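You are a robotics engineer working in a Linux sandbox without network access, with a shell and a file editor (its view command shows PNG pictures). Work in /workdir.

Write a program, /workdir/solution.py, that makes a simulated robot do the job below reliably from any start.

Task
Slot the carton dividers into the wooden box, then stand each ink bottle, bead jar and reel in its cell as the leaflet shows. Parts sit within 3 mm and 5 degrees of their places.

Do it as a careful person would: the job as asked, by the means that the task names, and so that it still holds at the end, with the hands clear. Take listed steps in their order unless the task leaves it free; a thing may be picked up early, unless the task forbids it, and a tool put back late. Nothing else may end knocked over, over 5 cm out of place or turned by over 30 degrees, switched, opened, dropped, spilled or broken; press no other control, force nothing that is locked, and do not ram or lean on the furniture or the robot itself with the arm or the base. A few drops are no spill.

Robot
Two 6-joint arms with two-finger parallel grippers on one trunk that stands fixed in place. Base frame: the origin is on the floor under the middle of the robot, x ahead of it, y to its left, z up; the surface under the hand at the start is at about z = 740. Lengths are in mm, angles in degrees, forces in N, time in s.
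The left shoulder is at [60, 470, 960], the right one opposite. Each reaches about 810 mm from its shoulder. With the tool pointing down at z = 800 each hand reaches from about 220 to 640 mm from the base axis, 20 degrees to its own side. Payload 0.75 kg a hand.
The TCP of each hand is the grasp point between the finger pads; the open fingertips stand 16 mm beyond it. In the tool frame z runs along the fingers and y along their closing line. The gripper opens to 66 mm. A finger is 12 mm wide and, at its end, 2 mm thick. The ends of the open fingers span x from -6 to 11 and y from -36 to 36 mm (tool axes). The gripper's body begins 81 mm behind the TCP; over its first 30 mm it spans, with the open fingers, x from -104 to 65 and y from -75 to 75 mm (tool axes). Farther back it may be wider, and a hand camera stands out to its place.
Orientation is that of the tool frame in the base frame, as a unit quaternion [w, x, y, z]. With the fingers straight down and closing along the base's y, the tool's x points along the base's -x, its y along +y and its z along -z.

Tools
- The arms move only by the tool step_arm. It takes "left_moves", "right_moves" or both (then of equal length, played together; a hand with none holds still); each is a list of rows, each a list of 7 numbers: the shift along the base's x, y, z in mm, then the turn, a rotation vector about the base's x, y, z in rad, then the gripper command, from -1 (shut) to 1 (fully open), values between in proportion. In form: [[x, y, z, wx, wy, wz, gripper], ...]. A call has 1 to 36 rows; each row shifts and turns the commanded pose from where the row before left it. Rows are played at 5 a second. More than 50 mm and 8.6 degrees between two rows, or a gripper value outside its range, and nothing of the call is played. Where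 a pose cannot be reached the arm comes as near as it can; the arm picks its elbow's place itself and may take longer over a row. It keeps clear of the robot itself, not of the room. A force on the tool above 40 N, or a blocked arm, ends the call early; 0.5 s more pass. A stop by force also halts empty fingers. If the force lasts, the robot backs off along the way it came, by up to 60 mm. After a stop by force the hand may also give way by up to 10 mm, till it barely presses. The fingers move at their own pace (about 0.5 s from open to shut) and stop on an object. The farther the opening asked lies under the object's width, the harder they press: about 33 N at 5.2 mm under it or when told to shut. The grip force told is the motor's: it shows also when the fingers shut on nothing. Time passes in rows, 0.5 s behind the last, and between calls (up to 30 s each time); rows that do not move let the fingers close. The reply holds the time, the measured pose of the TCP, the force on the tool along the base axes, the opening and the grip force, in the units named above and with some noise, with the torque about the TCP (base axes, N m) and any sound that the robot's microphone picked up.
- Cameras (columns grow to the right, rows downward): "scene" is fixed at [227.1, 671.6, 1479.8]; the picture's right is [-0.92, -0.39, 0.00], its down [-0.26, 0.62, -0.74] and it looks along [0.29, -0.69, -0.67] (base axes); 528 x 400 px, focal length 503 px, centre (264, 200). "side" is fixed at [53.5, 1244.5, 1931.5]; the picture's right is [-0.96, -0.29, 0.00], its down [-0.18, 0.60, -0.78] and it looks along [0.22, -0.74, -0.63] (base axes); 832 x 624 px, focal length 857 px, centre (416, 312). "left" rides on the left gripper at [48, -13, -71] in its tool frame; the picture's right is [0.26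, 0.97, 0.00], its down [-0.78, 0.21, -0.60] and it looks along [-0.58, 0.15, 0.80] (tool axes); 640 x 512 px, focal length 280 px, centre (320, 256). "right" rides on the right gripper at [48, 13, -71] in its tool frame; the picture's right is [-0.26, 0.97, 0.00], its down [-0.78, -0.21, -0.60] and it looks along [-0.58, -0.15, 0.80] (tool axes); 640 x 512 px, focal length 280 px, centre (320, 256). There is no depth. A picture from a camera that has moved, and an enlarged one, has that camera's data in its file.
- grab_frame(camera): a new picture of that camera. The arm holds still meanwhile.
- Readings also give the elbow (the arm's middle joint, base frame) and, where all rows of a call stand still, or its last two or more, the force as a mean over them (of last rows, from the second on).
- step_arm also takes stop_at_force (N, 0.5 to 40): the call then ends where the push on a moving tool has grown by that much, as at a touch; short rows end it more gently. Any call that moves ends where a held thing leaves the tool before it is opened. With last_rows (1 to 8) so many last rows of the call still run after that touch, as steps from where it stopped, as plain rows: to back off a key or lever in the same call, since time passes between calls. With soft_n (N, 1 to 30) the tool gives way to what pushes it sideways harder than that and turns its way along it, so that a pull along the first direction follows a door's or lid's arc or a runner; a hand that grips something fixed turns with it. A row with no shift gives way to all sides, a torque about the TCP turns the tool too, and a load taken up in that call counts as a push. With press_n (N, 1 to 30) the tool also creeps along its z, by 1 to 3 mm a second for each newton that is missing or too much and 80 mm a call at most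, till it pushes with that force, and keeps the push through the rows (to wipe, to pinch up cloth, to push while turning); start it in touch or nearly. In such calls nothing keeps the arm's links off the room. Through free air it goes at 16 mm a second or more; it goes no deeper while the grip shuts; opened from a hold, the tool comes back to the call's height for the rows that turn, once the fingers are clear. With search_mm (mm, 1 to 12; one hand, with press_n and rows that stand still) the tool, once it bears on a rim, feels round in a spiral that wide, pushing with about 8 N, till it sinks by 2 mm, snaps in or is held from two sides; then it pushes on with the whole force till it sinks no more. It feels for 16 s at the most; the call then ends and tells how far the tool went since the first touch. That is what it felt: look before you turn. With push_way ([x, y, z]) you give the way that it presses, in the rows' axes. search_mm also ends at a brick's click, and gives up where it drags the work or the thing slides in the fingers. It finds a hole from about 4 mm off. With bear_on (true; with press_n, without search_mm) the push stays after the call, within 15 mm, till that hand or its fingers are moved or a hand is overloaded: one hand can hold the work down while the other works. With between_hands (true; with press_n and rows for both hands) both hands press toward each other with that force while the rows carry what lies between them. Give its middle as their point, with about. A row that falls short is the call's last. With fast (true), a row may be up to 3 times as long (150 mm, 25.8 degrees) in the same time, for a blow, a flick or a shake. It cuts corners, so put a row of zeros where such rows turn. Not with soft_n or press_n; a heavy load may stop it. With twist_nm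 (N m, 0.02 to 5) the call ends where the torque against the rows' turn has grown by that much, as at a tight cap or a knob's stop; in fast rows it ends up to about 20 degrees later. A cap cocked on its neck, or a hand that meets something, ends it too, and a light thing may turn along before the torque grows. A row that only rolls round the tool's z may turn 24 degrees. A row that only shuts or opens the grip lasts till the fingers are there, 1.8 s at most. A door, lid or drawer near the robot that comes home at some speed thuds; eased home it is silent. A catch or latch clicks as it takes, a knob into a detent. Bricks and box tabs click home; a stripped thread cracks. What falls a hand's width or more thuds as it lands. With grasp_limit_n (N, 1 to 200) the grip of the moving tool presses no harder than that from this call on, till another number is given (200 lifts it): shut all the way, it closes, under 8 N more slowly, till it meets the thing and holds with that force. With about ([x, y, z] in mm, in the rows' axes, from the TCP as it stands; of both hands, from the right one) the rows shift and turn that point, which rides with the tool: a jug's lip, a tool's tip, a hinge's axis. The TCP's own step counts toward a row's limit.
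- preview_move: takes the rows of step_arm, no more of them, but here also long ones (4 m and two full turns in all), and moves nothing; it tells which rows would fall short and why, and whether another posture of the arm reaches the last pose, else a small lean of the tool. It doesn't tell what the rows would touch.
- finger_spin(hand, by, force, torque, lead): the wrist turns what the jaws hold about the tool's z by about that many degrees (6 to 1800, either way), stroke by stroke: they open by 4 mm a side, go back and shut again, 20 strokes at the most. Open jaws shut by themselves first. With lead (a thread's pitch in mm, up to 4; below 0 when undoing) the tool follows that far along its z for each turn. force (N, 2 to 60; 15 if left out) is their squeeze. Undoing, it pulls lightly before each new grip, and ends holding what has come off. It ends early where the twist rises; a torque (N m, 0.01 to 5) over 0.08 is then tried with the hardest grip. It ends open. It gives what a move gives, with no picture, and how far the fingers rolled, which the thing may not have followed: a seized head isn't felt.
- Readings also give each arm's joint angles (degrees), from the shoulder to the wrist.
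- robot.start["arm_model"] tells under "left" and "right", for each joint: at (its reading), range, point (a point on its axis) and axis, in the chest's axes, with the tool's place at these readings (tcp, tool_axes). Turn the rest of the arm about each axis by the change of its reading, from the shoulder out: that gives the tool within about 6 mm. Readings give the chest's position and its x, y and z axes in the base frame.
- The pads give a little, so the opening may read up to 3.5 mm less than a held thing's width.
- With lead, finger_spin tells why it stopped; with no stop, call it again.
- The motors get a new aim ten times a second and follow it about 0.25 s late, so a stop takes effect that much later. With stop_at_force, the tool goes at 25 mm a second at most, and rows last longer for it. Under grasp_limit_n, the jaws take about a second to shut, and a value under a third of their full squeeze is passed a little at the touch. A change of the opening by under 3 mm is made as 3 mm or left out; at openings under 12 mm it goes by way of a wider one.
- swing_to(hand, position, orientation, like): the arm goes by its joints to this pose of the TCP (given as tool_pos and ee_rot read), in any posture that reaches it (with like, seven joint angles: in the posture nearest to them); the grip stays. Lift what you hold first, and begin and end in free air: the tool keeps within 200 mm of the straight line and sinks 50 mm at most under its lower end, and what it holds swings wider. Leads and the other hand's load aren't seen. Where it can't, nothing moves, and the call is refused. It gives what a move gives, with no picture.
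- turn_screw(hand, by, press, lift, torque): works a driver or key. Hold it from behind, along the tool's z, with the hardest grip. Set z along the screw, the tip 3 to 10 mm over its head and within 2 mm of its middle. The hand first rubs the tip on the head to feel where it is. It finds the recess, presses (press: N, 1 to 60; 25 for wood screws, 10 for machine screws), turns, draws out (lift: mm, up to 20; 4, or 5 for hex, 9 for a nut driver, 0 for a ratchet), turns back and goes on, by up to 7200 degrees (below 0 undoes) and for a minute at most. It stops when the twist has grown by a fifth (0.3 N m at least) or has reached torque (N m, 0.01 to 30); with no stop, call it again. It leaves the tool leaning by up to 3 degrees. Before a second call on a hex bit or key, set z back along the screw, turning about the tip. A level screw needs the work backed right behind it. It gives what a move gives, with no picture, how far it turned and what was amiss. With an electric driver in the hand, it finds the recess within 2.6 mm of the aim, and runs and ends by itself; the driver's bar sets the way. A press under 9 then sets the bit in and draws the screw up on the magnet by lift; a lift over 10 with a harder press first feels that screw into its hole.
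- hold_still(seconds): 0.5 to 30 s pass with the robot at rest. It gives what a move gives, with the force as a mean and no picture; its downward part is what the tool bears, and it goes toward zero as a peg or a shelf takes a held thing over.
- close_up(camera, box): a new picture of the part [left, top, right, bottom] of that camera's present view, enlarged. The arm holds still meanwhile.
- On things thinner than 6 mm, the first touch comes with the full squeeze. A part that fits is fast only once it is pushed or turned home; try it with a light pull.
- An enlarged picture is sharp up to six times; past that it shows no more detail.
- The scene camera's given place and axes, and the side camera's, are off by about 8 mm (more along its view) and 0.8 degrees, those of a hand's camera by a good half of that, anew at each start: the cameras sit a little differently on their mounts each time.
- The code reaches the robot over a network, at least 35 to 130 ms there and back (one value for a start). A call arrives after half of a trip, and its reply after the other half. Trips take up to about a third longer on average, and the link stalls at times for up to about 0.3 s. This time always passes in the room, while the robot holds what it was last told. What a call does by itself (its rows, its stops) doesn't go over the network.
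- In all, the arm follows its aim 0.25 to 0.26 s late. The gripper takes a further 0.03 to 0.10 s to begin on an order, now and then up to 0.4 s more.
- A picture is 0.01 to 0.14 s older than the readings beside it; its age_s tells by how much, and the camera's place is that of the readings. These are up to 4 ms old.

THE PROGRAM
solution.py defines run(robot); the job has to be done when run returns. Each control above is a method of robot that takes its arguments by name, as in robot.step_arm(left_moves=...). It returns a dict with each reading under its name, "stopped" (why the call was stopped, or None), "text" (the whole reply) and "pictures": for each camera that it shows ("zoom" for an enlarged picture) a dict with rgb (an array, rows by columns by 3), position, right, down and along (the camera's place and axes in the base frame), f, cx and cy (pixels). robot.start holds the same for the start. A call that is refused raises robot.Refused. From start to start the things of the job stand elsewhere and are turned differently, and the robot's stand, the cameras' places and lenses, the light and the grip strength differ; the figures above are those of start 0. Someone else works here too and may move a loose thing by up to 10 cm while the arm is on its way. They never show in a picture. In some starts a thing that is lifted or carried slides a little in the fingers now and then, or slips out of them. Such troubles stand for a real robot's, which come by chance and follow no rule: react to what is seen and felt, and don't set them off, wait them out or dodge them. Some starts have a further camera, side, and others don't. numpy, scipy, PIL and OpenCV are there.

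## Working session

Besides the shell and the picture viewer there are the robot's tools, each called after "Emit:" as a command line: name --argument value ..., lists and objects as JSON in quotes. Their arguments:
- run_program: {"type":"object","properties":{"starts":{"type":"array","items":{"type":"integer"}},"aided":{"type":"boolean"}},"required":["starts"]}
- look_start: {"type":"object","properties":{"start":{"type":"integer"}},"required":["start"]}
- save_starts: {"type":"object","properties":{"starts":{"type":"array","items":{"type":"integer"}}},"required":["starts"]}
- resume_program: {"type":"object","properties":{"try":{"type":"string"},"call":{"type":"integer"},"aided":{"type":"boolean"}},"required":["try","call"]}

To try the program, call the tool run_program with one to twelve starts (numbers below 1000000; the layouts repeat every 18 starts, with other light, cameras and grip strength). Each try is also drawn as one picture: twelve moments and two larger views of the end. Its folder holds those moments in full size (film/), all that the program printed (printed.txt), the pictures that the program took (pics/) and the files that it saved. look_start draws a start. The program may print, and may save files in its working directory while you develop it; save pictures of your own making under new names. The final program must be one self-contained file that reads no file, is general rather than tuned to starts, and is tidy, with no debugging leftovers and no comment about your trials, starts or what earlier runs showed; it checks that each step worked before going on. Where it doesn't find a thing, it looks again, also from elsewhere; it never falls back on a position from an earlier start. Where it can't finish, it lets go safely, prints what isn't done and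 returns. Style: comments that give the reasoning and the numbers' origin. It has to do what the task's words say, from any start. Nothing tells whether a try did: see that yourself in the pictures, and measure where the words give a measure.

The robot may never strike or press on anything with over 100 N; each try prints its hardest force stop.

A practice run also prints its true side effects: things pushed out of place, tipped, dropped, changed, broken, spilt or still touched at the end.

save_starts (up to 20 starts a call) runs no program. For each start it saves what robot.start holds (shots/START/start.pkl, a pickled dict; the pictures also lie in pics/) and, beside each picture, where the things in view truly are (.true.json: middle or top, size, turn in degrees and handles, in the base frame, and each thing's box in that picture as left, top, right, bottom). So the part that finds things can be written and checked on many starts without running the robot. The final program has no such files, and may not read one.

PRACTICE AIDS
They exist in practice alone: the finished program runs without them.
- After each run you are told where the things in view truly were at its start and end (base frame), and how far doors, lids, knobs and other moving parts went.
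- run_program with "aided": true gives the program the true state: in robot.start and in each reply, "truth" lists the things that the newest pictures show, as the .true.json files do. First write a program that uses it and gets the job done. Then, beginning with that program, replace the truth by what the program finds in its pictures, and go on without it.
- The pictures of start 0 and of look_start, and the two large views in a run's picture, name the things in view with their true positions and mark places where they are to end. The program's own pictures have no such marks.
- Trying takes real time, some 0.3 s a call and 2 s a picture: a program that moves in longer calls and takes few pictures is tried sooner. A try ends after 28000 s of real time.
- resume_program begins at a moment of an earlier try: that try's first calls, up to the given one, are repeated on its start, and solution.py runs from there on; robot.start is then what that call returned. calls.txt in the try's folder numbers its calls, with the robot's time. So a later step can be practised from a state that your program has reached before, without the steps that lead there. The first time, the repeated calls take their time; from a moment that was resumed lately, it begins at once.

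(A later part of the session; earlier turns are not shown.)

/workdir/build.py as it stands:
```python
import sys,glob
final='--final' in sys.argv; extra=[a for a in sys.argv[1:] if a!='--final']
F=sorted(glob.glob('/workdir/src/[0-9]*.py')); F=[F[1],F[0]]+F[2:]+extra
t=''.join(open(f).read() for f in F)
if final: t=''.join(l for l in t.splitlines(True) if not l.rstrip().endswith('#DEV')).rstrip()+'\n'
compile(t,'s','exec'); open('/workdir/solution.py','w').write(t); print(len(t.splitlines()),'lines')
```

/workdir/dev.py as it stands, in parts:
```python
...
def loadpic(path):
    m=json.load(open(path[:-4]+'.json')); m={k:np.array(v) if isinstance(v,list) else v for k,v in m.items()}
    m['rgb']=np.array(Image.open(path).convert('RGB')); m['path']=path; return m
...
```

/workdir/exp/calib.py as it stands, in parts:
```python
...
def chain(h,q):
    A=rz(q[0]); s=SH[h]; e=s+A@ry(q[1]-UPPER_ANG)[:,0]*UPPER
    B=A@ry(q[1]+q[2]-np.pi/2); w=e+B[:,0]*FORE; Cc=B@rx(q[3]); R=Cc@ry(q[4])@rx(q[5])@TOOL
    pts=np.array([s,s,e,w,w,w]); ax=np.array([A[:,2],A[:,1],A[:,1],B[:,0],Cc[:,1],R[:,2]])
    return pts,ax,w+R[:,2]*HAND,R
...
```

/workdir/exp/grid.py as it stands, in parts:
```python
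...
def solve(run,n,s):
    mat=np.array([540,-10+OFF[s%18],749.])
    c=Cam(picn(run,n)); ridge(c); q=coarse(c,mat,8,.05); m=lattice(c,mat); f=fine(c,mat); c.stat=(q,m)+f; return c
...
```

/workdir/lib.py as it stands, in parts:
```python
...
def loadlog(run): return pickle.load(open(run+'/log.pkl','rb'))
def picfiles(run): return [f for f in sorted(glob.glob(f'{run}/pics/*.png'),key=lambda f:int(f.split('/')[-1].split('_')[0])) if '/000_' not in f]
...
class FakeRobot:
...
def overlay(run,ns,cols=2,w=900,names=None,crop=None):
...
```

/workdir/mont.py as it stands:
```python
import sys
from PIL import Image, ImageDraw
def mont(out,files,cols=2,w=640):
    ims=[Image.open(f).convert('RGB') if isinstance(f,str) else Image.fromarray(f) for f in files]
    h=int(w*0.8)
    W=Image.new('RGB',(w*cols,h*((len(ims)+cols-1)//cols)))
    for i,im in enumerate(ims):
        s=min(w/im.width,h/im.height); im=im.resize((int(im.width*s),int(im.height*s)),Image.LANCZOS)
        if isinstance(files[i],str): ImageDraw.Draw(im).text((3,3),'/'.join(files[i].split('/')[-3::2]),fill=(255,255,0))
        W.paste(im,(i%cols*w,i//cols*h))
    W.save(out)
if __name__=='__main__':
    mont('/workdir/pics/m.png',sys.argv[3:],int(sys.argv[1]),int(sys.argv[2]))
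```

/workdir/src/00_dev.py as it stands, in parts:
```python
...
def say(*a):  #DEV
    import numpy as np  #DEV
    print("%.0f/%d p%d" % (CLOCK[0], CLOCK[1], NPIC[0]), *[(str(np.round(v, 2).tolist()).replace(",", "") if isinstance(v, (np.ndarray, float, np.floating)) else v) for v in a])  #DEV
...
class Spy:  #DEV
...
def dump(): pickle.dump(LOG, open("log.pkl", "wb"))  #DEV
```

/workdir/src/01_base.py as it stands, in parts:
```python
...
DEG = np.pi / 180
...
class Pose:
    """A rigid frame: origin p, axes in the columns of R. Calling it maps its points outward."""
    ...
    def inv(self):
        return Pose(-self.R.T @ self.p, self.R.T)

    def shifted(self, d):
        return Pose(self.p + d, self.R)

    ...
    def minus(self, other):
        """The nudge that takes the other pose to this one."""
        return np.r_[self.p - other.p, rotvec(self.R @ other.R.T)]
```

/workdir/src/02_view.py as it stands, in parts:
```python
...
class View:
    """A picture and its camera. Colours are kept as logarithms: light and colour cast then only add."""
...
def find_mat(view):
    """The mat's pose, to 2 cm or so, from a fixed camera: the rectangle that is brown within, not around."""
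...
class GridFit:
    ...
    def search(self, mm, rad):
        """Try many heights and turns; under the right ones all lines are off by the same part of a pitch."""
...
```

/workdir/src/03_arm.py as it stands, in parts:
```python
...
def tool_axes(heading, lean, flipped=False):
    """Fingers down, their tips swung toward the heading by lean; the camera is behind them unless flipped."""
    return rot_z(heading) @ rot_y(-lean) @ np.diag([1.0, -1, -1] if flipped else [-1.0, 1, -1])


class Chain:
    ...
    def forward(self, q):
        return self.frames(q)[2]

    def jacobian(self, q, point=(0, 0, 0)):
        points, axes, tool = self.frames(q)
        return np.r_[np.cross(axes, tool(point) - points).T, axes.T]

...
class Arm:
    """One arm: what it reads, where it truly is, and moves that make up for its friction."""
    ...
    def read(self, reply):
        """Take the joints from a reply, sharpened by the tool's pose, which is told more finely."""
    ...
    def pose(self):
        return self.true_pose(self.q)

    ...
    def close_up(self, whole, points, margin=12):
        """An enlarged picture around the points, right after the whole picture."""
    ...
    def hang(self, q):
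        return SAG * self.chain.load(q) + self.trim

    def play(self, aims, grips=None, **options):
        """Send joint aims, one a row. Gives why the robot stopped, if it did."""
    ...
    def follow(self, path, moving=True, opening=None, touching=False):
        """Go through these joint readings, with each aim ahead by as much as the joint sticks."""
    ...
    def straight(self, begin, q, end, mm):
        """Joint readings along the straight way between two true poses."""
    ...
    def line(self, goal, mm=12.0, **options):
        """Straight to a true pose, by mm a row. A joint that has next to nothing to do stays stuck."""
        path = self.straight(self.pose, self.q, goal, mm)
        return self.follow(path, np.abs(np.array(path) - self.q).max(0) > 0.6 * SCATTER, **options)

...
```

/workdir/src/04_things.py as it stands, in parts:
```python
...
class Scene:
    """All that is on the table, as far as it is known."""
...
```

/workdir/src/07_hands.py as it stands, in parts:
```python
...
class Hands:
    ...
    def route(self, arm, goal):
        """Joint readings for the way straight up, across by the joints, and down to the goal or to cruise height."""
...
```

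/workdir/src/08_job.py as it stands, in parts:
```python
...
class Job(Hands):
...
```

View /workdir/pics/m.png

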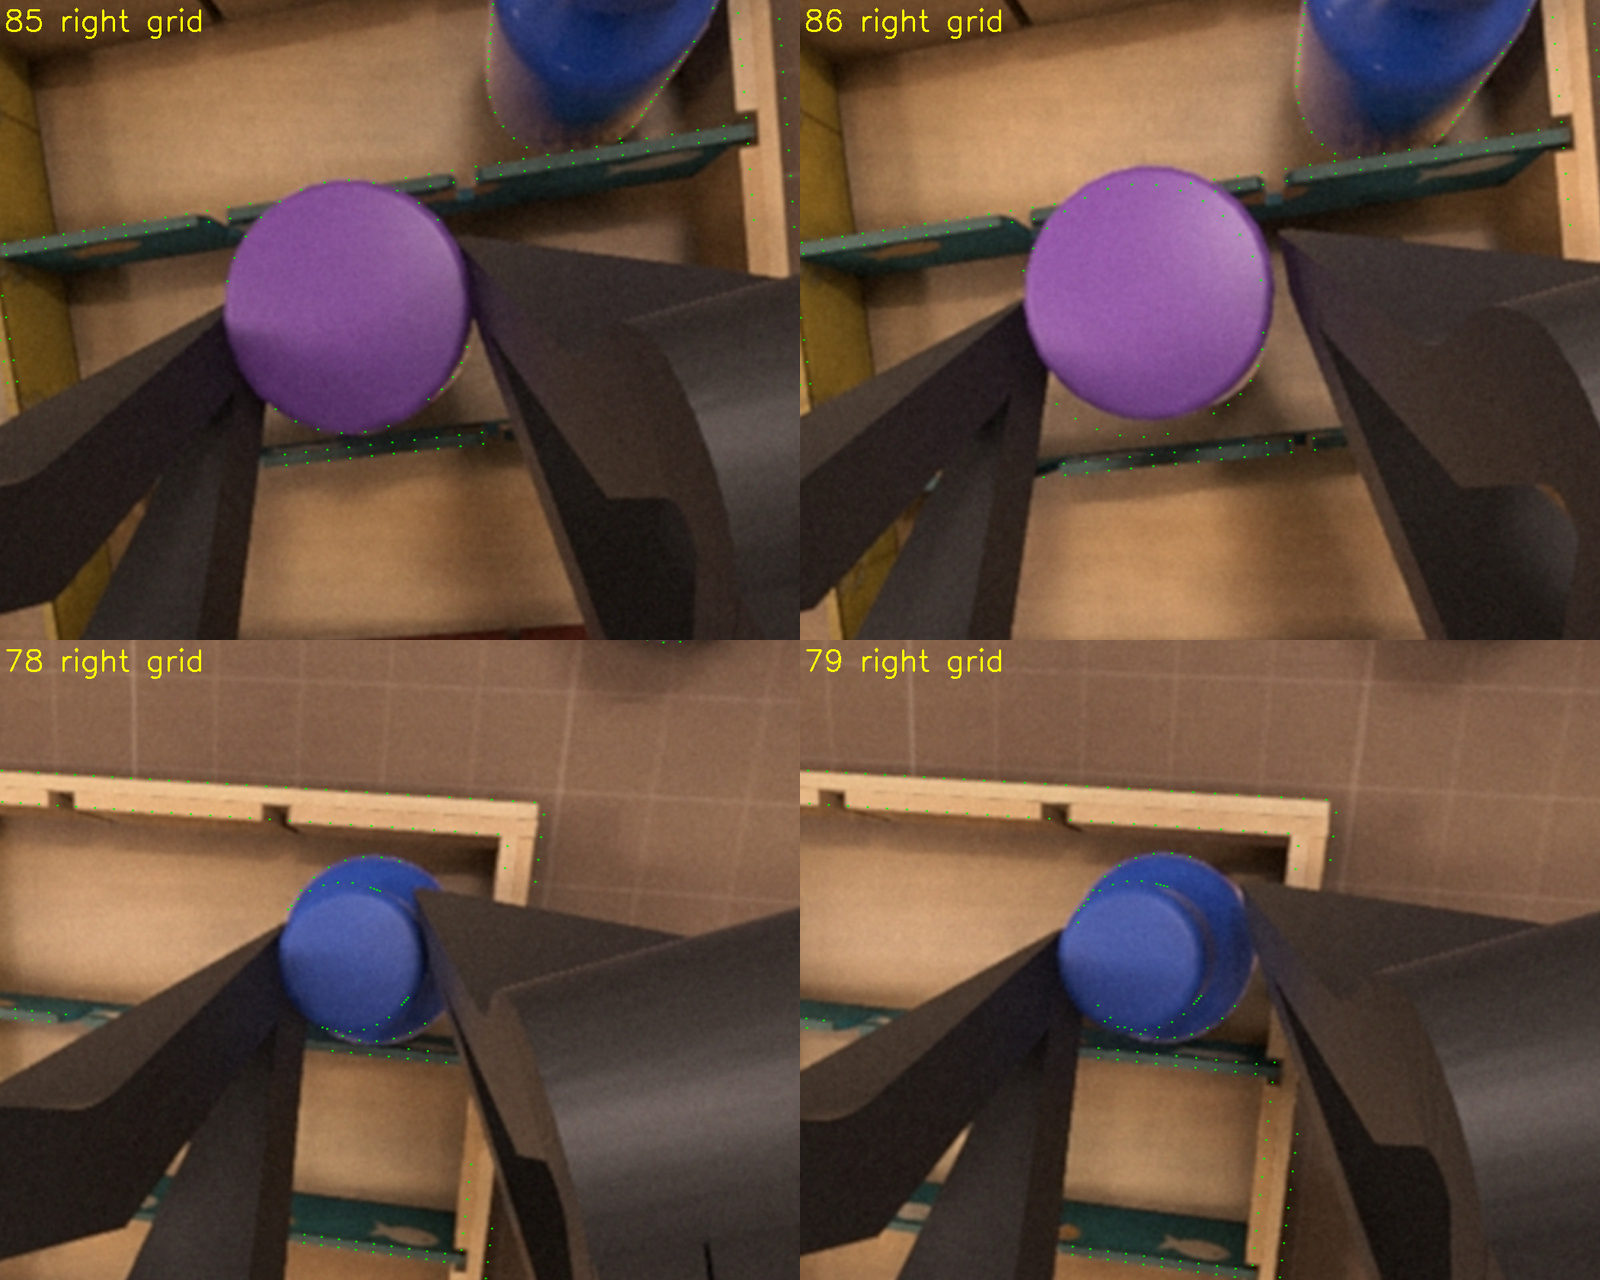

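```bash
cd /workdir
cat exp/t11.py; time ./py exp/t11.py 0 2 6 2>&1 | cut -c1-250
```

```text
from lib import *
import time
for s in map(int,sys.argv[1:]):
    S,A=full_scene(s); t0=time.time(); o=[]
    for d in S.dividers:
        h=cheapest_hop(S,A,d,[Place(d.pose),Place(S.box.pose@d.home,gape=LET_GO)]); o.append(hopstr(h)+(' x%d'%h.grasp.tool(PAD)[0] if h else '')); d.pose=S.box.pose@d.home
    print(s,*o); o=[]
    for it in S.items:
        if it.pose is not None:
            o.append('| '+it.colour)
            for k in range(5):
                h=plan_item(S,A,it); o.append(hopstr(h))
                if h is None or h.last: break
                it.pose=h.end
        it.pose=S.box.pose@it.home
    print('  ',*o,'%.0fs'%(time.time()-t0))
0 L35 h17>(3.2) x-64 L20f h17>(1.7) x-64 NONE L40 h17>(5.4) x0 L30 h17>(0.9) x0
   | red R48 h50>(6.4) | yellow L40f h50>(0.8) | green R32f h50>(0.3) | blue R24f h50>(0.1) | pink R40f h36>(1.1) | teal L40 h43>(2.5) | purple R32f h36>(1.2) | orange L40 h43>(5.6) | white R32f h41>(0.3) | brown R28f h41>(0.2) | grey R20 h41>(0.3) 3
2 L25 h17>(1.5) x-22 L30f h17>(1.3) x22 L30 h17>(0.6) x0 L15f h17>(0.0) x0 L10f h17>(0.0) x0
   | red R36f h50>434,-75(7.0) L28f h50>(0.2) | yellow R44f h26>434,-75(8.6) L28f h50>(0.2) | green R60 h25>434,-75(9.8) L28f h50>(0.2) | blue R40f h50>(1.0) | pink R0 h36>434,-75(6.4) L28f h36>(0.3) | teal R48f h36>(4.7) | purple L32 h36>(2.6) | ora
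6 L35 h17>(3.2) x-64 L20f h17>(1.7) x-64 NONE L40 h17>(5.4) x0 L30 h17>(0.9) x0
   | red R44f h50>(3.9) | yellow L40f h50>(0.8) | green NONE | blue R24f h50>(0.1) | pink R40f h36>(1.1) | teal R32f h36>(0.4) | purple R24f h36>(0.3) | orange R20f h36>(0.1) | white R32f h41>(0.3) | brown L55 h48>(10.2) | grey R20 h41>(0.2) | black 
real	0m12.943s
user	0m12.718s
sys	0m0.191s
```

```bash
cd /workdir && sed -n 1,12p runs/009_start36/calls.txt | cut -c1-200; cat runs/009_start36/pics/06*_left.json | head -30; ./py - <<'E'
from lib import *
np.set_printoptions(precision=2,suppress=True,linewidth=200)
for s in (36,0):
  run='runs/009_start%d'%s; L=loadlog(run); R=FakeRobot(s); A={h:Arm(R,h) for h in('left','right')}
  M={h:A[h].chain.forward(A[h].q).inv()@View(R.start['pictures'][h]).told for h in A}
  F=picfiles(run); D=[]
  for l in L:
    if l['kind']=='view' and not l.get('zoom'):
        v=View(loadpic(F[l['n']-1])); a=A[l['hand']]
        d=(v.told@M[l['hand']].inv()).minus(a.chain.forward(l['q'])); dq=np.linalg.solve(a.chain.jacobian(l['q']),d)
        D.append(np.r_[d[:3],dq/DEG,l['moved'][:3]])
  D=np.array(D); print(np.sqrt((D**2).mean(0)),'\n',np.abs(D).max(0))
  for h in A:
    T=np.array([np.r_[l['t'],l['trim']/DEG] for l in L if l['kind']=='play' and l['hand']==h]); print(h); print(T[::8])
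E
```

```text
1 2.3 s step_arm
2 2.4 s grab_frame
3 4.0 s step_arm
4 4.1 s grab_frame
5 5.4 s step_arm
6 6.2 s grab_frame
7 8.5 s step_arm
8 8.7 s grab_frame
9 11.2 s step_arm
10 11.3 s grab_frame
11 13.7 s step_arm
12 13.8 s grab_frame
[1.02 1.06 0.68 0.11 0.24 0.49 0.23 0.28 0.34 1.16 3.06 0.63] 
 [ 1.92  2.41  1.88  0.25  0.58  1.    0.41  0.5   0.65  8.62 18.11  2.77]
left
[[  2.3    0.     0.     0.     0.     0.     0.  ]
 [ 21.8    0.19   0.32  -0.1   -0.12   0.28   0.13]
 [ 89.6   -0.29   0.11   0.17  -0.07   0.02  -0.05]
 [100.6   -0.17   0.29   0.14   0.11   0.22  -0.33]
 [122.9   -0.05   0.09  -0.03  -0.16   0.08  -0.23]
 [137.8   -0.22   0.09   0.22  -0.03  -0.17  -0.26]
 [149.6   -0.21   0.08   0.34  -0.01  -0.03  -0.12]
 [177.1   -0.28   0.18   0.21  -0.04  -0.16  -0.34]
 [191.9   -0.15   0.31  -0.3   -0.1    0.14  -0.25]]
right
[[ 23.7    0.     0.     0.     0.     0.     0.  ]
 [ 43.1    0.     0.47  -0.41   0.02   0.29   0.16]
 [209.7   -0.18   0.11   0.17  -0.05   0.09   0.17]
 [232.9    0.07   0.16   0.23  -0.35  -0.06   0.25]
 [245.5    0.01  -0.1    0.53  -0.47  -0.15   0.59]
 [258.8    0.14   0.25   0.22  -0.1    0.31   0.14]]
[1.31 0.8  0.49 0.1  0.28 0.57 0.25 0.26 0.34 3.46 0.59 0.54] 
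 [ 2.51  1.46  1.2   0.22  0.59  1.19  0.68  0.59  0.76 23.19  2.68  2.53]
left
[[  2.4    0.     0.     0.     0.     0.     0.  ]
 [ 22.2    0.16   0.11   0.1   -0.08   0.11  -0.  ]
 [ 82.9    0.06   0.25  -0.03   0.1    0.15  -0.18]
 [ 99.2    0.     0.24  -0.13  -0.16   0.35  -0.14]
 [120.4    0.03   0.04   0.23  -0.23  -0.33   0.05]
 [134.7   -0.05  -0.06   0.6   -0.14  -0.34  -0.12]
 [155.2   -0.03   0.14   0.1    0.37  -0.01  -0.59]
 [175.5    0.04  -0.13   0.6    0.14  -0.42  -0.31]
 [187.4    0.06  -0.11   0.54   0.06  -0.24   0.38]]
right
[[ 14.8    0.     0.     0.     0.     0.     0.  ]
 [ 38.8    0.01   0.29  -0.16   0.06   0.18   0.07]
 [198.9   -0.01   0.09   0.26   0.13  -0.15  -0.13]
 [222.1    0.14   0.19  -0.14  -0.28   0.1    0.31]
 [233.7    0.01  -0.02   0.54  -0.37  -0.28   0.32]
 [246.8    0.08   0.46  -0.06  -0.01   0.33  -0.13]
 [255.8    0.06   0.46  -0.14   0.18   0.39  -0.2 ]
 [267.9   -0.01   0.09   0.17  -0.25   0.07   0.22]
 [286.3    0.02   0.28  -0.1   -0.31   0.01   0.43]]cat: 'runs/009_start36/pics/06*_left.json': No such file or directory
```

```bash
cd /workdir && ./py - <<'E'
from lib import *
np.set_printoptions(precision=2,suppress=True,linewidth=200)
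for s in (0,):
  run='runs/009_start%d'%s; L=loadlog(run); R=FakeRobot(s); A={h:Arm(R,h) for h in('left','right')}
  M={h:A[h].chain.forward(A[h].q).inv()@View(R.start['pictures'][h]).told for h in A}
  for h in A: print(M[h].p)
  F=picfiles(run); D=[]; lastp={}
  for l in L:
    if l['kind']=='play': lastp[l['hand']]=l
    if l['kind']=='view' and not l.get('zoom'):
        v=View(loadpic(F[l['n']-1])); a=A[l['hand']]
        d=(v.told@M[l['hand']].inv()).minus(a.chain.forward(l['q'])); dq=np.linalg.solve(a.chain.jacobian(l['q']),d)
        if l['n']>52: print(l['n'],l['hand'],lastp[l['hand']]['rows'],round(l['t']-lastp[l['hand']]['t'],1),d[:3],dq/DEG,l['moved'][:3])
E
grep -n "def loadpic" -A8 dev.py
```

```text
[ 47.95 -13.77 -71.45]
[ 46.64  12.86 -70.42]
53 right 3 12.8 [-0.43 -1.14  0.08] [ 0.02 -0.25  0.46 -0.26 -0.18  0.38] [-0.21 -0.09  0.35]
55 left 32 0.0 [ 0.82 -1.09 -0.34] [-0.11  0.22 -0.3   0.03  0.04 -0.14] [ 0.01  0.74 -0.82]
56 left 8 0.0 [ 0.81 -0.9  -0.08] [-0.08  0.17 -0.33  0.16  0.14 -0.26] [-0.03  0.56 -0.01]
57 right 13 0.0 [ 2.06 -1.22 -0.88] [-0.22  0.19 -0.12  0.16 -0.11 -0.31] [ 0.77 -0.17 -0.33]
58 left 5 3.3 [ 0.66  0.82 -0.61] [ 0.07  0.04  0.08  0.14 -0.09 -0.1 ] [ 0.78  0.43 -0.99]
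60 left 1 0.0 [-0.01  0.34 -0.26] [ 0.01 -0.03  0.12  0.05 -0.07 -0.2 ] [-0.64 -0.23  0.62]
61 right 13 7.6 [ 2.44 -0.28 -0.54] [-0.16  0.3  -0.35  0.19 -0.15 -0.34] [0.32 0.87 0.22]
63 left 4 0.0 [ 0.27 -0.02 -0.13] [ 0.    0.08 -0.11  0.06  0.04  0.02] [-0.05 -0.21 -0.16]
64 right 13 9.3 [ 2.43 -0.08 -0.52] [-0.15  0.31 -0.37  0.19 -0.16 -0.34] [ 0.26  0.15 -0.17]
66 left 8 0.0 [ 0.21  0.04 -0.19] [ 0.    0.04 -0.02  0.07 -0.04 -0.01] [ 0.   -0.1   0.13]
67 right 13 11.8 [ 2.51  0.13 -0.5 ] [-0.13  0.34 -0.43  0.2  -0.16 -0.35] [-0.05  0.27  0.19]
69 left 9 0.0 [0.14 0.   0.17] [-0.01  0.01 -0.03  0.09  0.02  0.02] [-0.17  0.15  0.11]
70 right 13 14.5 [ 2.38  0.54 -0.76] [-0.1   0.38 -0.44  0.23 -0.2  -0.38] [-0.23  0.44  0.14]
72 right 13 18.0 [ 2.35  0.84 -0.84] [-0.07  0.42 -0.48  0.24 -0.21 -0.38] [ 0.45 -0.18 -0.76]
74 right 30 0.0 [1.4  1.1  0.18] [ 0.08  0.27 -0.52 -0.1   0.33  0.19] [ 0.16  1.52 -0.15]
75 right 4 0.0 [1.42 1.34 0.01] [ 0.12  0.27 -0.52 -0.18  0.32  0.34] [-0.11 -0.03  0.18]
76 right 7 0.0 [1.63 1.19 0.3 ] [ 0.11  0.29 -0.53 -0.08  0.24  0.24] [ 0.67  0.18 -0.13]
77 right 6 0.0 [1.89 0.66 0.32] [-0.13  0.42 -0.9   0.34  0.41 -0.47] [1.16 0.84 0.6 ]
78 right 4 0.0 [2.01 0.74 0.37] [-0.13  0.46 -1.    0.35  0.44 -0.44] [-0.07  0.17  0.03]
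79 right 4 0.0 [2.19 0.8  0.16] [-0.14  0.52 -1.07  0.37  0.45 -0.46] [ 0.07 -0.02 -0.1 ]
80 right 4 0.0 [2.07 0.94 0.26] [-0.12  0.53 -1.09  0.33  0.45 -0.42] [ 0.16  0.24 -0.13]
81 right 5 0.0 [1.95 0.49 0.58] [-0.12  0.46 -1.02  0.47  0.46 -0.54] [ 0.25 -0.06  0.51]
82 right 6 0.0 [2.02 0.61 0.51] [-0.11  0.46 -1.05  0.53  0.46 -0.65] [-0.2   0.1   0.19]
83 right 7 0.0 [1.76 0.64 0.47] [-0.09  0.51 -1.1   0.38  0.53 -0.47] [ 0.12  0.17 -0.43]
84 right 6 0.0 [2.08 0.36 0.37] [-0.19  0.26 -0.6   0.36  0.08 -0.54] [0.91 0.07 0.43]
85 right 4 0.0 [2.21 0.36 0.44] [-0.2   0.27 -0.66  0.42  0.14 -0.58] [-0.18 -0.2  -0.14]
86 right 4 0.0 [1.89 0.26 0.5 ] [-0.17  0.2  -0.53  0.39  0.1  -0.56] [-0.12  0.05 -0.07]
87 right 5 0.0 [2.14 0.52 0.82] [-0.16  0.26 -0.64  0.3   0.12 -0.54] [0.34 0.36 0.11]
88 right 8 0.0 [1.98 0.4  0.27] [-0.13  0.37 -0.8   0.54  0.28 -0.63] [ 0.62  0.23 -0.02]
89 right 6 0.0 [2.31 0.77 0.39] [-0.12  0.41 -0.92  0.68  0.29 -0.76] [-0.16  0.24  0.25]
90 right 7 0.0 [1.88 0.38 0.56] [-0.12  0.37 -0.85  0.48  0.36 -0.6 ] [ 0.38 -0.18 -0.21]
91 right 6 0.0 [ 1.15  1.1  -0.11] [-0.05  0.44 -0.84  0.08  0.46 -0.05] [ 0.07  0.46 -0.12]
92 right 3 0.0 [1.25 0.96 0.62] [-0.07  0.31 -0.73  0.1   0.45 -0.06] [-0.11 -0.03  0.42]
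93 right 4 0.0 [1.03 0.9  0.57] [-0.05  0.26 -0.64  0.04  0.41 -0.03] [-0.1  -0.01 -0.15]
94 right 5 0.0 [1.41 1.22 0.54] [-0.06  0.4  -0.9   0.03  0.52  0.04] [ 0.15  0.26 -0.05]
95 right 24 0.0 [ 0.77 -1.46 -0.83] [-0.12 -0.14  0.45 -0.09 -0.39 -0.05] [-0.49 -0.54 -0.31]
5:def loadpic(path):
6-    m=json.load(open(path[:-4]+'.json')); m={k:np.array(v) if isinstance(v,list) else v for k,v in m.items()}
7-    m['rgb']=np.array(Image.open(path).convert('RGB')); m['path']=path; return m
8-def picn(run,n,cam='*'): return loadpic(glob.glob(f'{run}/pics/{n:03d}_{cam}.png')[0])
9-def rect(rgb,C,R,f,cx,cy,z,x0,x1,y0,y1,res):
10-    X,Y=np.meshgrid(np.arange(x0,x1,res),np.arange(y0,y1,res),indexing='ij')
11-    P=(np.stack([X,Y,np.full_like(X,z)],-1)-C)@R
12-    w=np.maximum(P[...,2],1e-3)
13-    return cv2.remap(rgb,(P[...,0]/w*f+cx-.5).astype('f4'),(P[...,1]/w*f+cy-.5).astype('f4'),cv2.INTER_LINEAR)
```

```bash
cd /workdir && cat > exp/stop.py <<'E'
def run(robot):
    robot=Spy(robot)
    try: run2(robot)
    finally: dump(); print(' '*3000)
def run2(robot):
    mat,sc=find_mat(View(robot.start['pictures']['scene'])); S=Scene(mat); J=Job(robot,S); a=J.arms[1]
    def st(tag):
        r=robot.hold_still(seconds=0.5); q=a.q; a.read(r); say(tag,(a.q-q)/DEG,'off',(a.q-a.aim_q-a.hang(a.q))/DEG,a.chain.forward(a.q).p)
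    P=Pose([480,-100,900],tool_axes(45*DEG,25*DEG))
    a.follow(J.route(a,P))
    r=robot.grab_frame(camera='right'); print(list(r)); print(r['text'])
    r=robot.close_up(camera='right',box=[100,100,300,260]); print(list(r)); print(r['text'])
    for i in range(5): st('rest')
    for d in ([0,0,-8],[5,5,0],[0,0,8]):
        a.line(a.pose.shifted(d),4); say('line',d,a.chain.forward(a.q).p)
        for i in range(3): st('rest')
    robot.hold_still(seconds=30); st('30s'); robot.hold_still(seconds=30); st('60s');robot.hold_still(seconds=30); st('90s')
    for d in ([0,0,-60],[0,60,0],[0,0,60],[-40,-60,0]):
        say('from',a.chain.forward(a.q).p,d)
        s=a.play([q-a.hang(q) for q in a.straight(a.pose,a.q,a.pose.shifted(d),5)],stop_at_force=0.5); say(s,a.chain.forward(a.q).p)
        st('after'); robot.hold_still(seconds=30); st('30s'); robot.hold_still(seconds=30); st('60s'); a.play([a.aim_q]*2); robot.hold_still(seconds=30); st('90s')
E
python3 build.py exp/stop.py
```

```text
1664 lines
```

Emit:
run_program --starts '[0]'

```text
start 0: the program ran to its end; ended at 507 s after 62 calls; force stops 0; side effects: none; picture: runs/010_start0/film.png
truly, at the start (base frame, mm): long divider middle [565.0, 245.0, 760.0], turned -90.0 degrees; long divider middle [605.0, 245.0, 760.0], turned -90.0 degrees; short divider middle [445.0, 245.0, 760.0], turned -90.0 degrees; short divider middle [485.0, 245.0, 760.0], turned -90.0 degrees; short divider middle [525.0, 245.0, 760.0], turned -90.0 degrees; red ink bottle middle [661.0, -35.0, 778.0], turned 47.0 degrees; yellow ink bottle middle [328.0, -10.0, 769.0], turned 44.0 degrees; green ink bottle middle [623.0, -328.0, 778.0], turned 136.0 degrees; blue ink bottle middle [507.0, -339.0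, 778.0], turned 79.0 degrees; pink bead jar middle [408.0, -285.0, 772.0], turned 169.0 degrees; teal bead jar middle [681.0, 141.0, 772.0], turned -166.0 degrees; purple bead jar middle [651.0, -133.0, 772.0], turned 159.0 degrees; orange bead jar middle [635.0, 84.0, 772.0], turned 15.0 degrees; white thread reel middle [648.0, -197.0, 775.0], turned 157.0 degrees; brown thread reel middle [532.0, -235.0, 775.0], turned 127.0 degrees; grey thread reel middle [685.0, -364.0, 775.0], turned -20.0 degrees
truly, at the end (base frame, mm): long divider middle [565.0, 245.0, 760.0], turned -90.0 degrees; long divider middle [605.0, 245.0, 760.0], turned -90.0 degrees; short divider middle [445.0, 245.0, 760.0], turned -90.0 degrees; short divider middle [485.0, 245.0, 760.0], turned -90.0 degrees; short divider middle [525.0, 245.0, 760.0], turned -90.0 degrees; red ink bottle middle [661.0, -35.0, 778.0], turned 47.0 degrees; yellow ink bottle middle [328.0, -10.0, 769.0], turned 44.0 degrees; green ink bottle middle [623.0, -328.0, 778.0], turned 136.0 degrees; blue ink bottle middle [507.0, -339.0, 778.0], turned 79.0 degrees; pink bead jar middle [408.0, -285.0, 772.0], turned 169.0 degrees; teal bead jar middle [681.0, 141.0, 772.0], turned -166.0 degrees; purple bead jar middle [651.0, -133.0, 772.0], turned 159.0 degrees; orange bead jar middle [635.0, 84.0, 772.0], turned 15.0 degrees; white thread reel middle [648.0, -197.0, 775.0], turned 157.0 degrees; brown thread reel middle [532.0, -235.0, 775.0], turned 127.0 degrees; grey thread reel middle [685.0, -364.0, 775.0], turned -20.0 degrees
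```

```bash
cd /workdir && cat $(ls -d runs/*_start0 | tail -1)/printed.txt | grep -v '^ *$' | cut -c1-260
```

```text
['stopped', 'text', 'taken', 'pictures']
taken
['stopped', 'text', '3.20 times; it has an f, cx and cy of its own', 'pictures']
3.20 times; it has an f, cx and cy of its own
3/4 p2 rest [-0.01 0.03 0.0 -0.0 -0.0 -0.0] off [0.13 -0.67 -0.2 -0.0 0.03 0.16] [479.9 -102.69 897.4]
3/5 p2 rest [-0.01 -0.03 0.03 -0.0 0.02 -0.0] off [0.12 -0.7 -0.17 -0.0 0.04 0.16] [479.82 -102.87 897.5]
3/6 p2 rest [-0.01 0.01 0.01 -0.0 -0.01 -0.0] off [0.12 -0.69 -0.16 -0.01 0.04 0.15] [479.83 -102.96 897.31]
3/7 p2 rest [-0.01 0.01 0.05 -0.0 -0.04 -0.0] off [0.11 -0.68 -0.11 -0.01 -0.01 0.15] [479.8 -103.08 897.02]
3/8 p2 rest [-0.02 0.0 0.06 0.02 -0.01 -0.06] off [0.09 -0.68 -0.05 0.02 -0.01 0.09] [479.64 -103.35 896.63]
9/9 p2 line [0, 0, -8] [479.4 -103.32 886.72]
9/10 p2 rest [-0.0 0.0 0.13 0.05 -0.16 -0.03] off [0.01 -0.59 -0.29 -0.01 -0.08 -0.01] [479.21 -103.4 886.1]
9/11 p2 rest [-0.01 0.01 0.01 -0.0 -0.01 -0.0] off [0.01 -0.58 -0.28 -0.01 -0.09 -0.01] [479.21 -103.5 885.91]
9/12 p2 rest [0.01 0.01 0.03 0.0 -0.03 0.0] off [0.01 -0.57 -0.25 -0.01 -0.11 -0.01] [479.11 -103.5 885.69]
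14/13 p2 line [5, 5, 0] [484.31 -98.99 884.72]
14/14 p2 rest [0.01 0.06 -0.11 0.0 0.08 0.0] off [-0.26 -0.63 0.38 0.09 -0.1 -0.16] [484.43 -98.78 884.72]
14/15 p2 rest [0.01 -0.0 -0.01 0.0 0.0 0.0] off [-0.25 -0.63 0.37 0.09 -0.09 -0.16] [484.42 -98.69 884.82]
14/16 p2 rest [0.01 0.02 -0.03 0.0 -0.01 0.0] off [-0.24 -0.61 0.34 0.1 -0.1 -0.16] [484.5 -98.52 884.82]
18/17 p2 line [0, 0, 8] [485.12 -97.69 891.11]
18/18 p2 rest [0.0 -0.04 -0.02 -0.02 -0.03 -0.02] off [0.0 0.87 0.16 0.05 0.03 -0.16] [485.33 -97.58 891.62]
18/19 p2 rest [0.03 -0.05 -0.02 0.01 0.01 0.02] off [0.04 0.82 0.14 0.06 0.05 -0.14] [485.2 -97.23 892.21]
18/20 p2 rest [0.0 -0.03 -0.04 -0.02 0.01 0.0] off [0.04 0.8 0.09 0.04 0.06 -0.14] [485.36 -97.09 892.72]
18/22 p2 30s [0.01 -0.51 -0.23 -0.03 -0.06 0.04] off [0.05 0.29 -0.14 0.02 -0.01 -0.09] [486.81 -95.8 899.29]
18/24 p2 60s [-0.0 -0.24 0.07 0.02 -0.13 0.03] off [0.05 0.05 -0.07 0.03 -0.14 -0.06] [487.05 -95.62 901.41]
18/26 p2 90s [0.03 -0.14 0.01 -0.08 -0.03 0.04] off [0.08 -0.09 -0.06 -0.04 -0.17 -0.02] [487.1 -95.41 902.81]
18/26 p2 from [487.1 -95.41 902.81] [0, 0, -60]
   !! [116.6, 27] stopped in row 3 (right hand): the force on the tool changed by as much as was asked; the commanded pose now lies on the row's line, as far along as the tool got ["stopped in row 3 (right hand): the force on the tool changed by as much as was
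117/27 p2 stopped in row 3 (right hand): the force on the tool changed by as much as was asked; the commanded pose now lies on the row's line, as far along as the tool got [488.15 -94.76 902.94]
117/28 p2 after [0.0 -0.01 -0.01 0.03 0.21 -0.0] off [0.0 -0.01 -0.01 0.03 0.22 -0.0] [487.63 -95.06 902.83]
117/30 p2 30s [0.01 0.08 -0.22 0.04 0.06 -0.01] off [0.01 0.07 -0.24 0.07 0.28 -0.01] [488.14 -94.37 903.33]
117/32 p2 60s [0.01 0.04 -0.03 0.02 0.04 0.0] off [0.02 0.11 -0.27 0.09 0.32 -0.01] [488.03 -94.28 903.09]
182/35 p2 90s [0.0 0.01 0.0 0.0 -0.01 -0.0] off [0.02 0.12 -0.27 0.09 0.32 -0.01] [488.03 -94.28 903.0]
182/35 p2 from [488.03 -94.28 903.0] [0, 60, 0]
   !! [214.4, 36] stopped in row 2 (right hand): the force on the tool changed by as much as was asked; the commanded pose now lies on the row's line, as far along as the tool got ["stopped in row 2 (right hand): the force on the tool changed by as much as was
214/36 p2 stopped in row 2 (right hand): the force on the tool changed by as much as was asked; the commanded pose now lies on the row's line, as far along as the tool got [488.41 -92.29 905.01]
214/37 p2 after [-0.01 0.01 0.27 0.02 -0.12 -0.0] off [-0.01 0.01 0.27 0.02 -0.12 -0.0] [487.7 -92.93 903.41]
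214/39 p2 30s [-0.07 -0.12 0.35 0.06 -0.09 -0.14] off [-0.07 -0.11 0.61 0.08 -0.21 -0.14] [487.03 -94.19 902.51]
214/41 p2 60s [-0.01 -0.04 0.05 -0.02 -0.06 -0.0] off [-0.08 -0.15 0.66 0.07 -0.27 -0.15] [487.13 -94.29 902.72]
280/44 p2 90s [-0.02 -0.04 0.04 0.04 -0.04 -0.07] off [-0.1 -0.18 0.7 0.1 -0.31 -0.22] [487.18 -94.4 902.89]
280/44 p2 from [487.18 -94.4 902.89] [0, 0, 60]
   !! [312.2, 45] stopped in row 2 (right hand): the force on the tool changed by as much as was asked; the commanded pose now lies on the row's line, as far along as the tool got ["stopped in row 2 (right hand): the force on the tool changed by as much as was
312/45 p2 stopped in row 2 (right hand): the force on the tool changed by as much as was asked; the commanded pose now lies on the row's line, as far along as the tool got [487.26 -94.31 902.89]
312/46 p2 after [-0.01 -0.01 0.23 0.03 -0.05 -0.01] off [-0.01 -0.0 0.23 0.03 -0.05 -0.01] [486.55 -94.99 901.57]
312/48 p2 30s [0.0 -0.13 0.13 -0.02 0.06 -0.05] off [-0.01 -0.13 0.35 0.01 0.01 -0.06] [486.04 -95.48 901.92]
312/50 p2 60s [-0.0 -0.03 -0.01 -0.0 0.02 0.0] off [-0.01 -0.16 0.35 0.01 0.03 -0.06] [486.04 -95.48 902.2]
377/53 p2 90s [0.01 -0.03 0.01 -0.06 -0.02 0.01] off [0.0 -0.18 0.36 -0.05 0.01 -0.05] [486.08 -95.48 902.41]
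377/53 p2 from [486.08 -95.48 902.41] [-40, -60, 0]
   !! [410.3, 54] stopped in row 2 (right hand): the force on the tool changed by as much as was asked; the commanded pose now lies on the row's line, as far along as the tool got ["stopped in row 2 (right hand): the force on the tool changed by as much as was
410/54 p2 stopped in row 2 (right hand): the force on the tool changed by as much as was asked; the commanded pose now lies on the row's line, as far along as the tool got [484.32 -97.06 899.11]
410/55 p2 after [0.0 -0.0 -0.02 0.0 0.0 0.0] off [0.0 -0.0 -0.03 0.0 0.0 0.0] [484.4 -96.98 899.3]
410/57 p2 30s [-0.01 0.12 -1.06 -0.0 0.87 0.07] off [-0.01 0.11 -1.08 -0.0 0.88 0.07] [486.25 -95.38 903.52]
410/59 p2 60s [-0.0 0.06 -0.05 -0.0 0.02 -0.05] off [-0.01 0.17 -1.13 -0.01 0.9 0.02] [486.37 -95.32 903.22]
476/62 p2 90s [-0.01 0.03 0.0 -0.0 -0.0 -0.0] off [-0.02 0.21 -1.13 -0.01 0.9 0.01] [486.39 -95.39 902.9]
```

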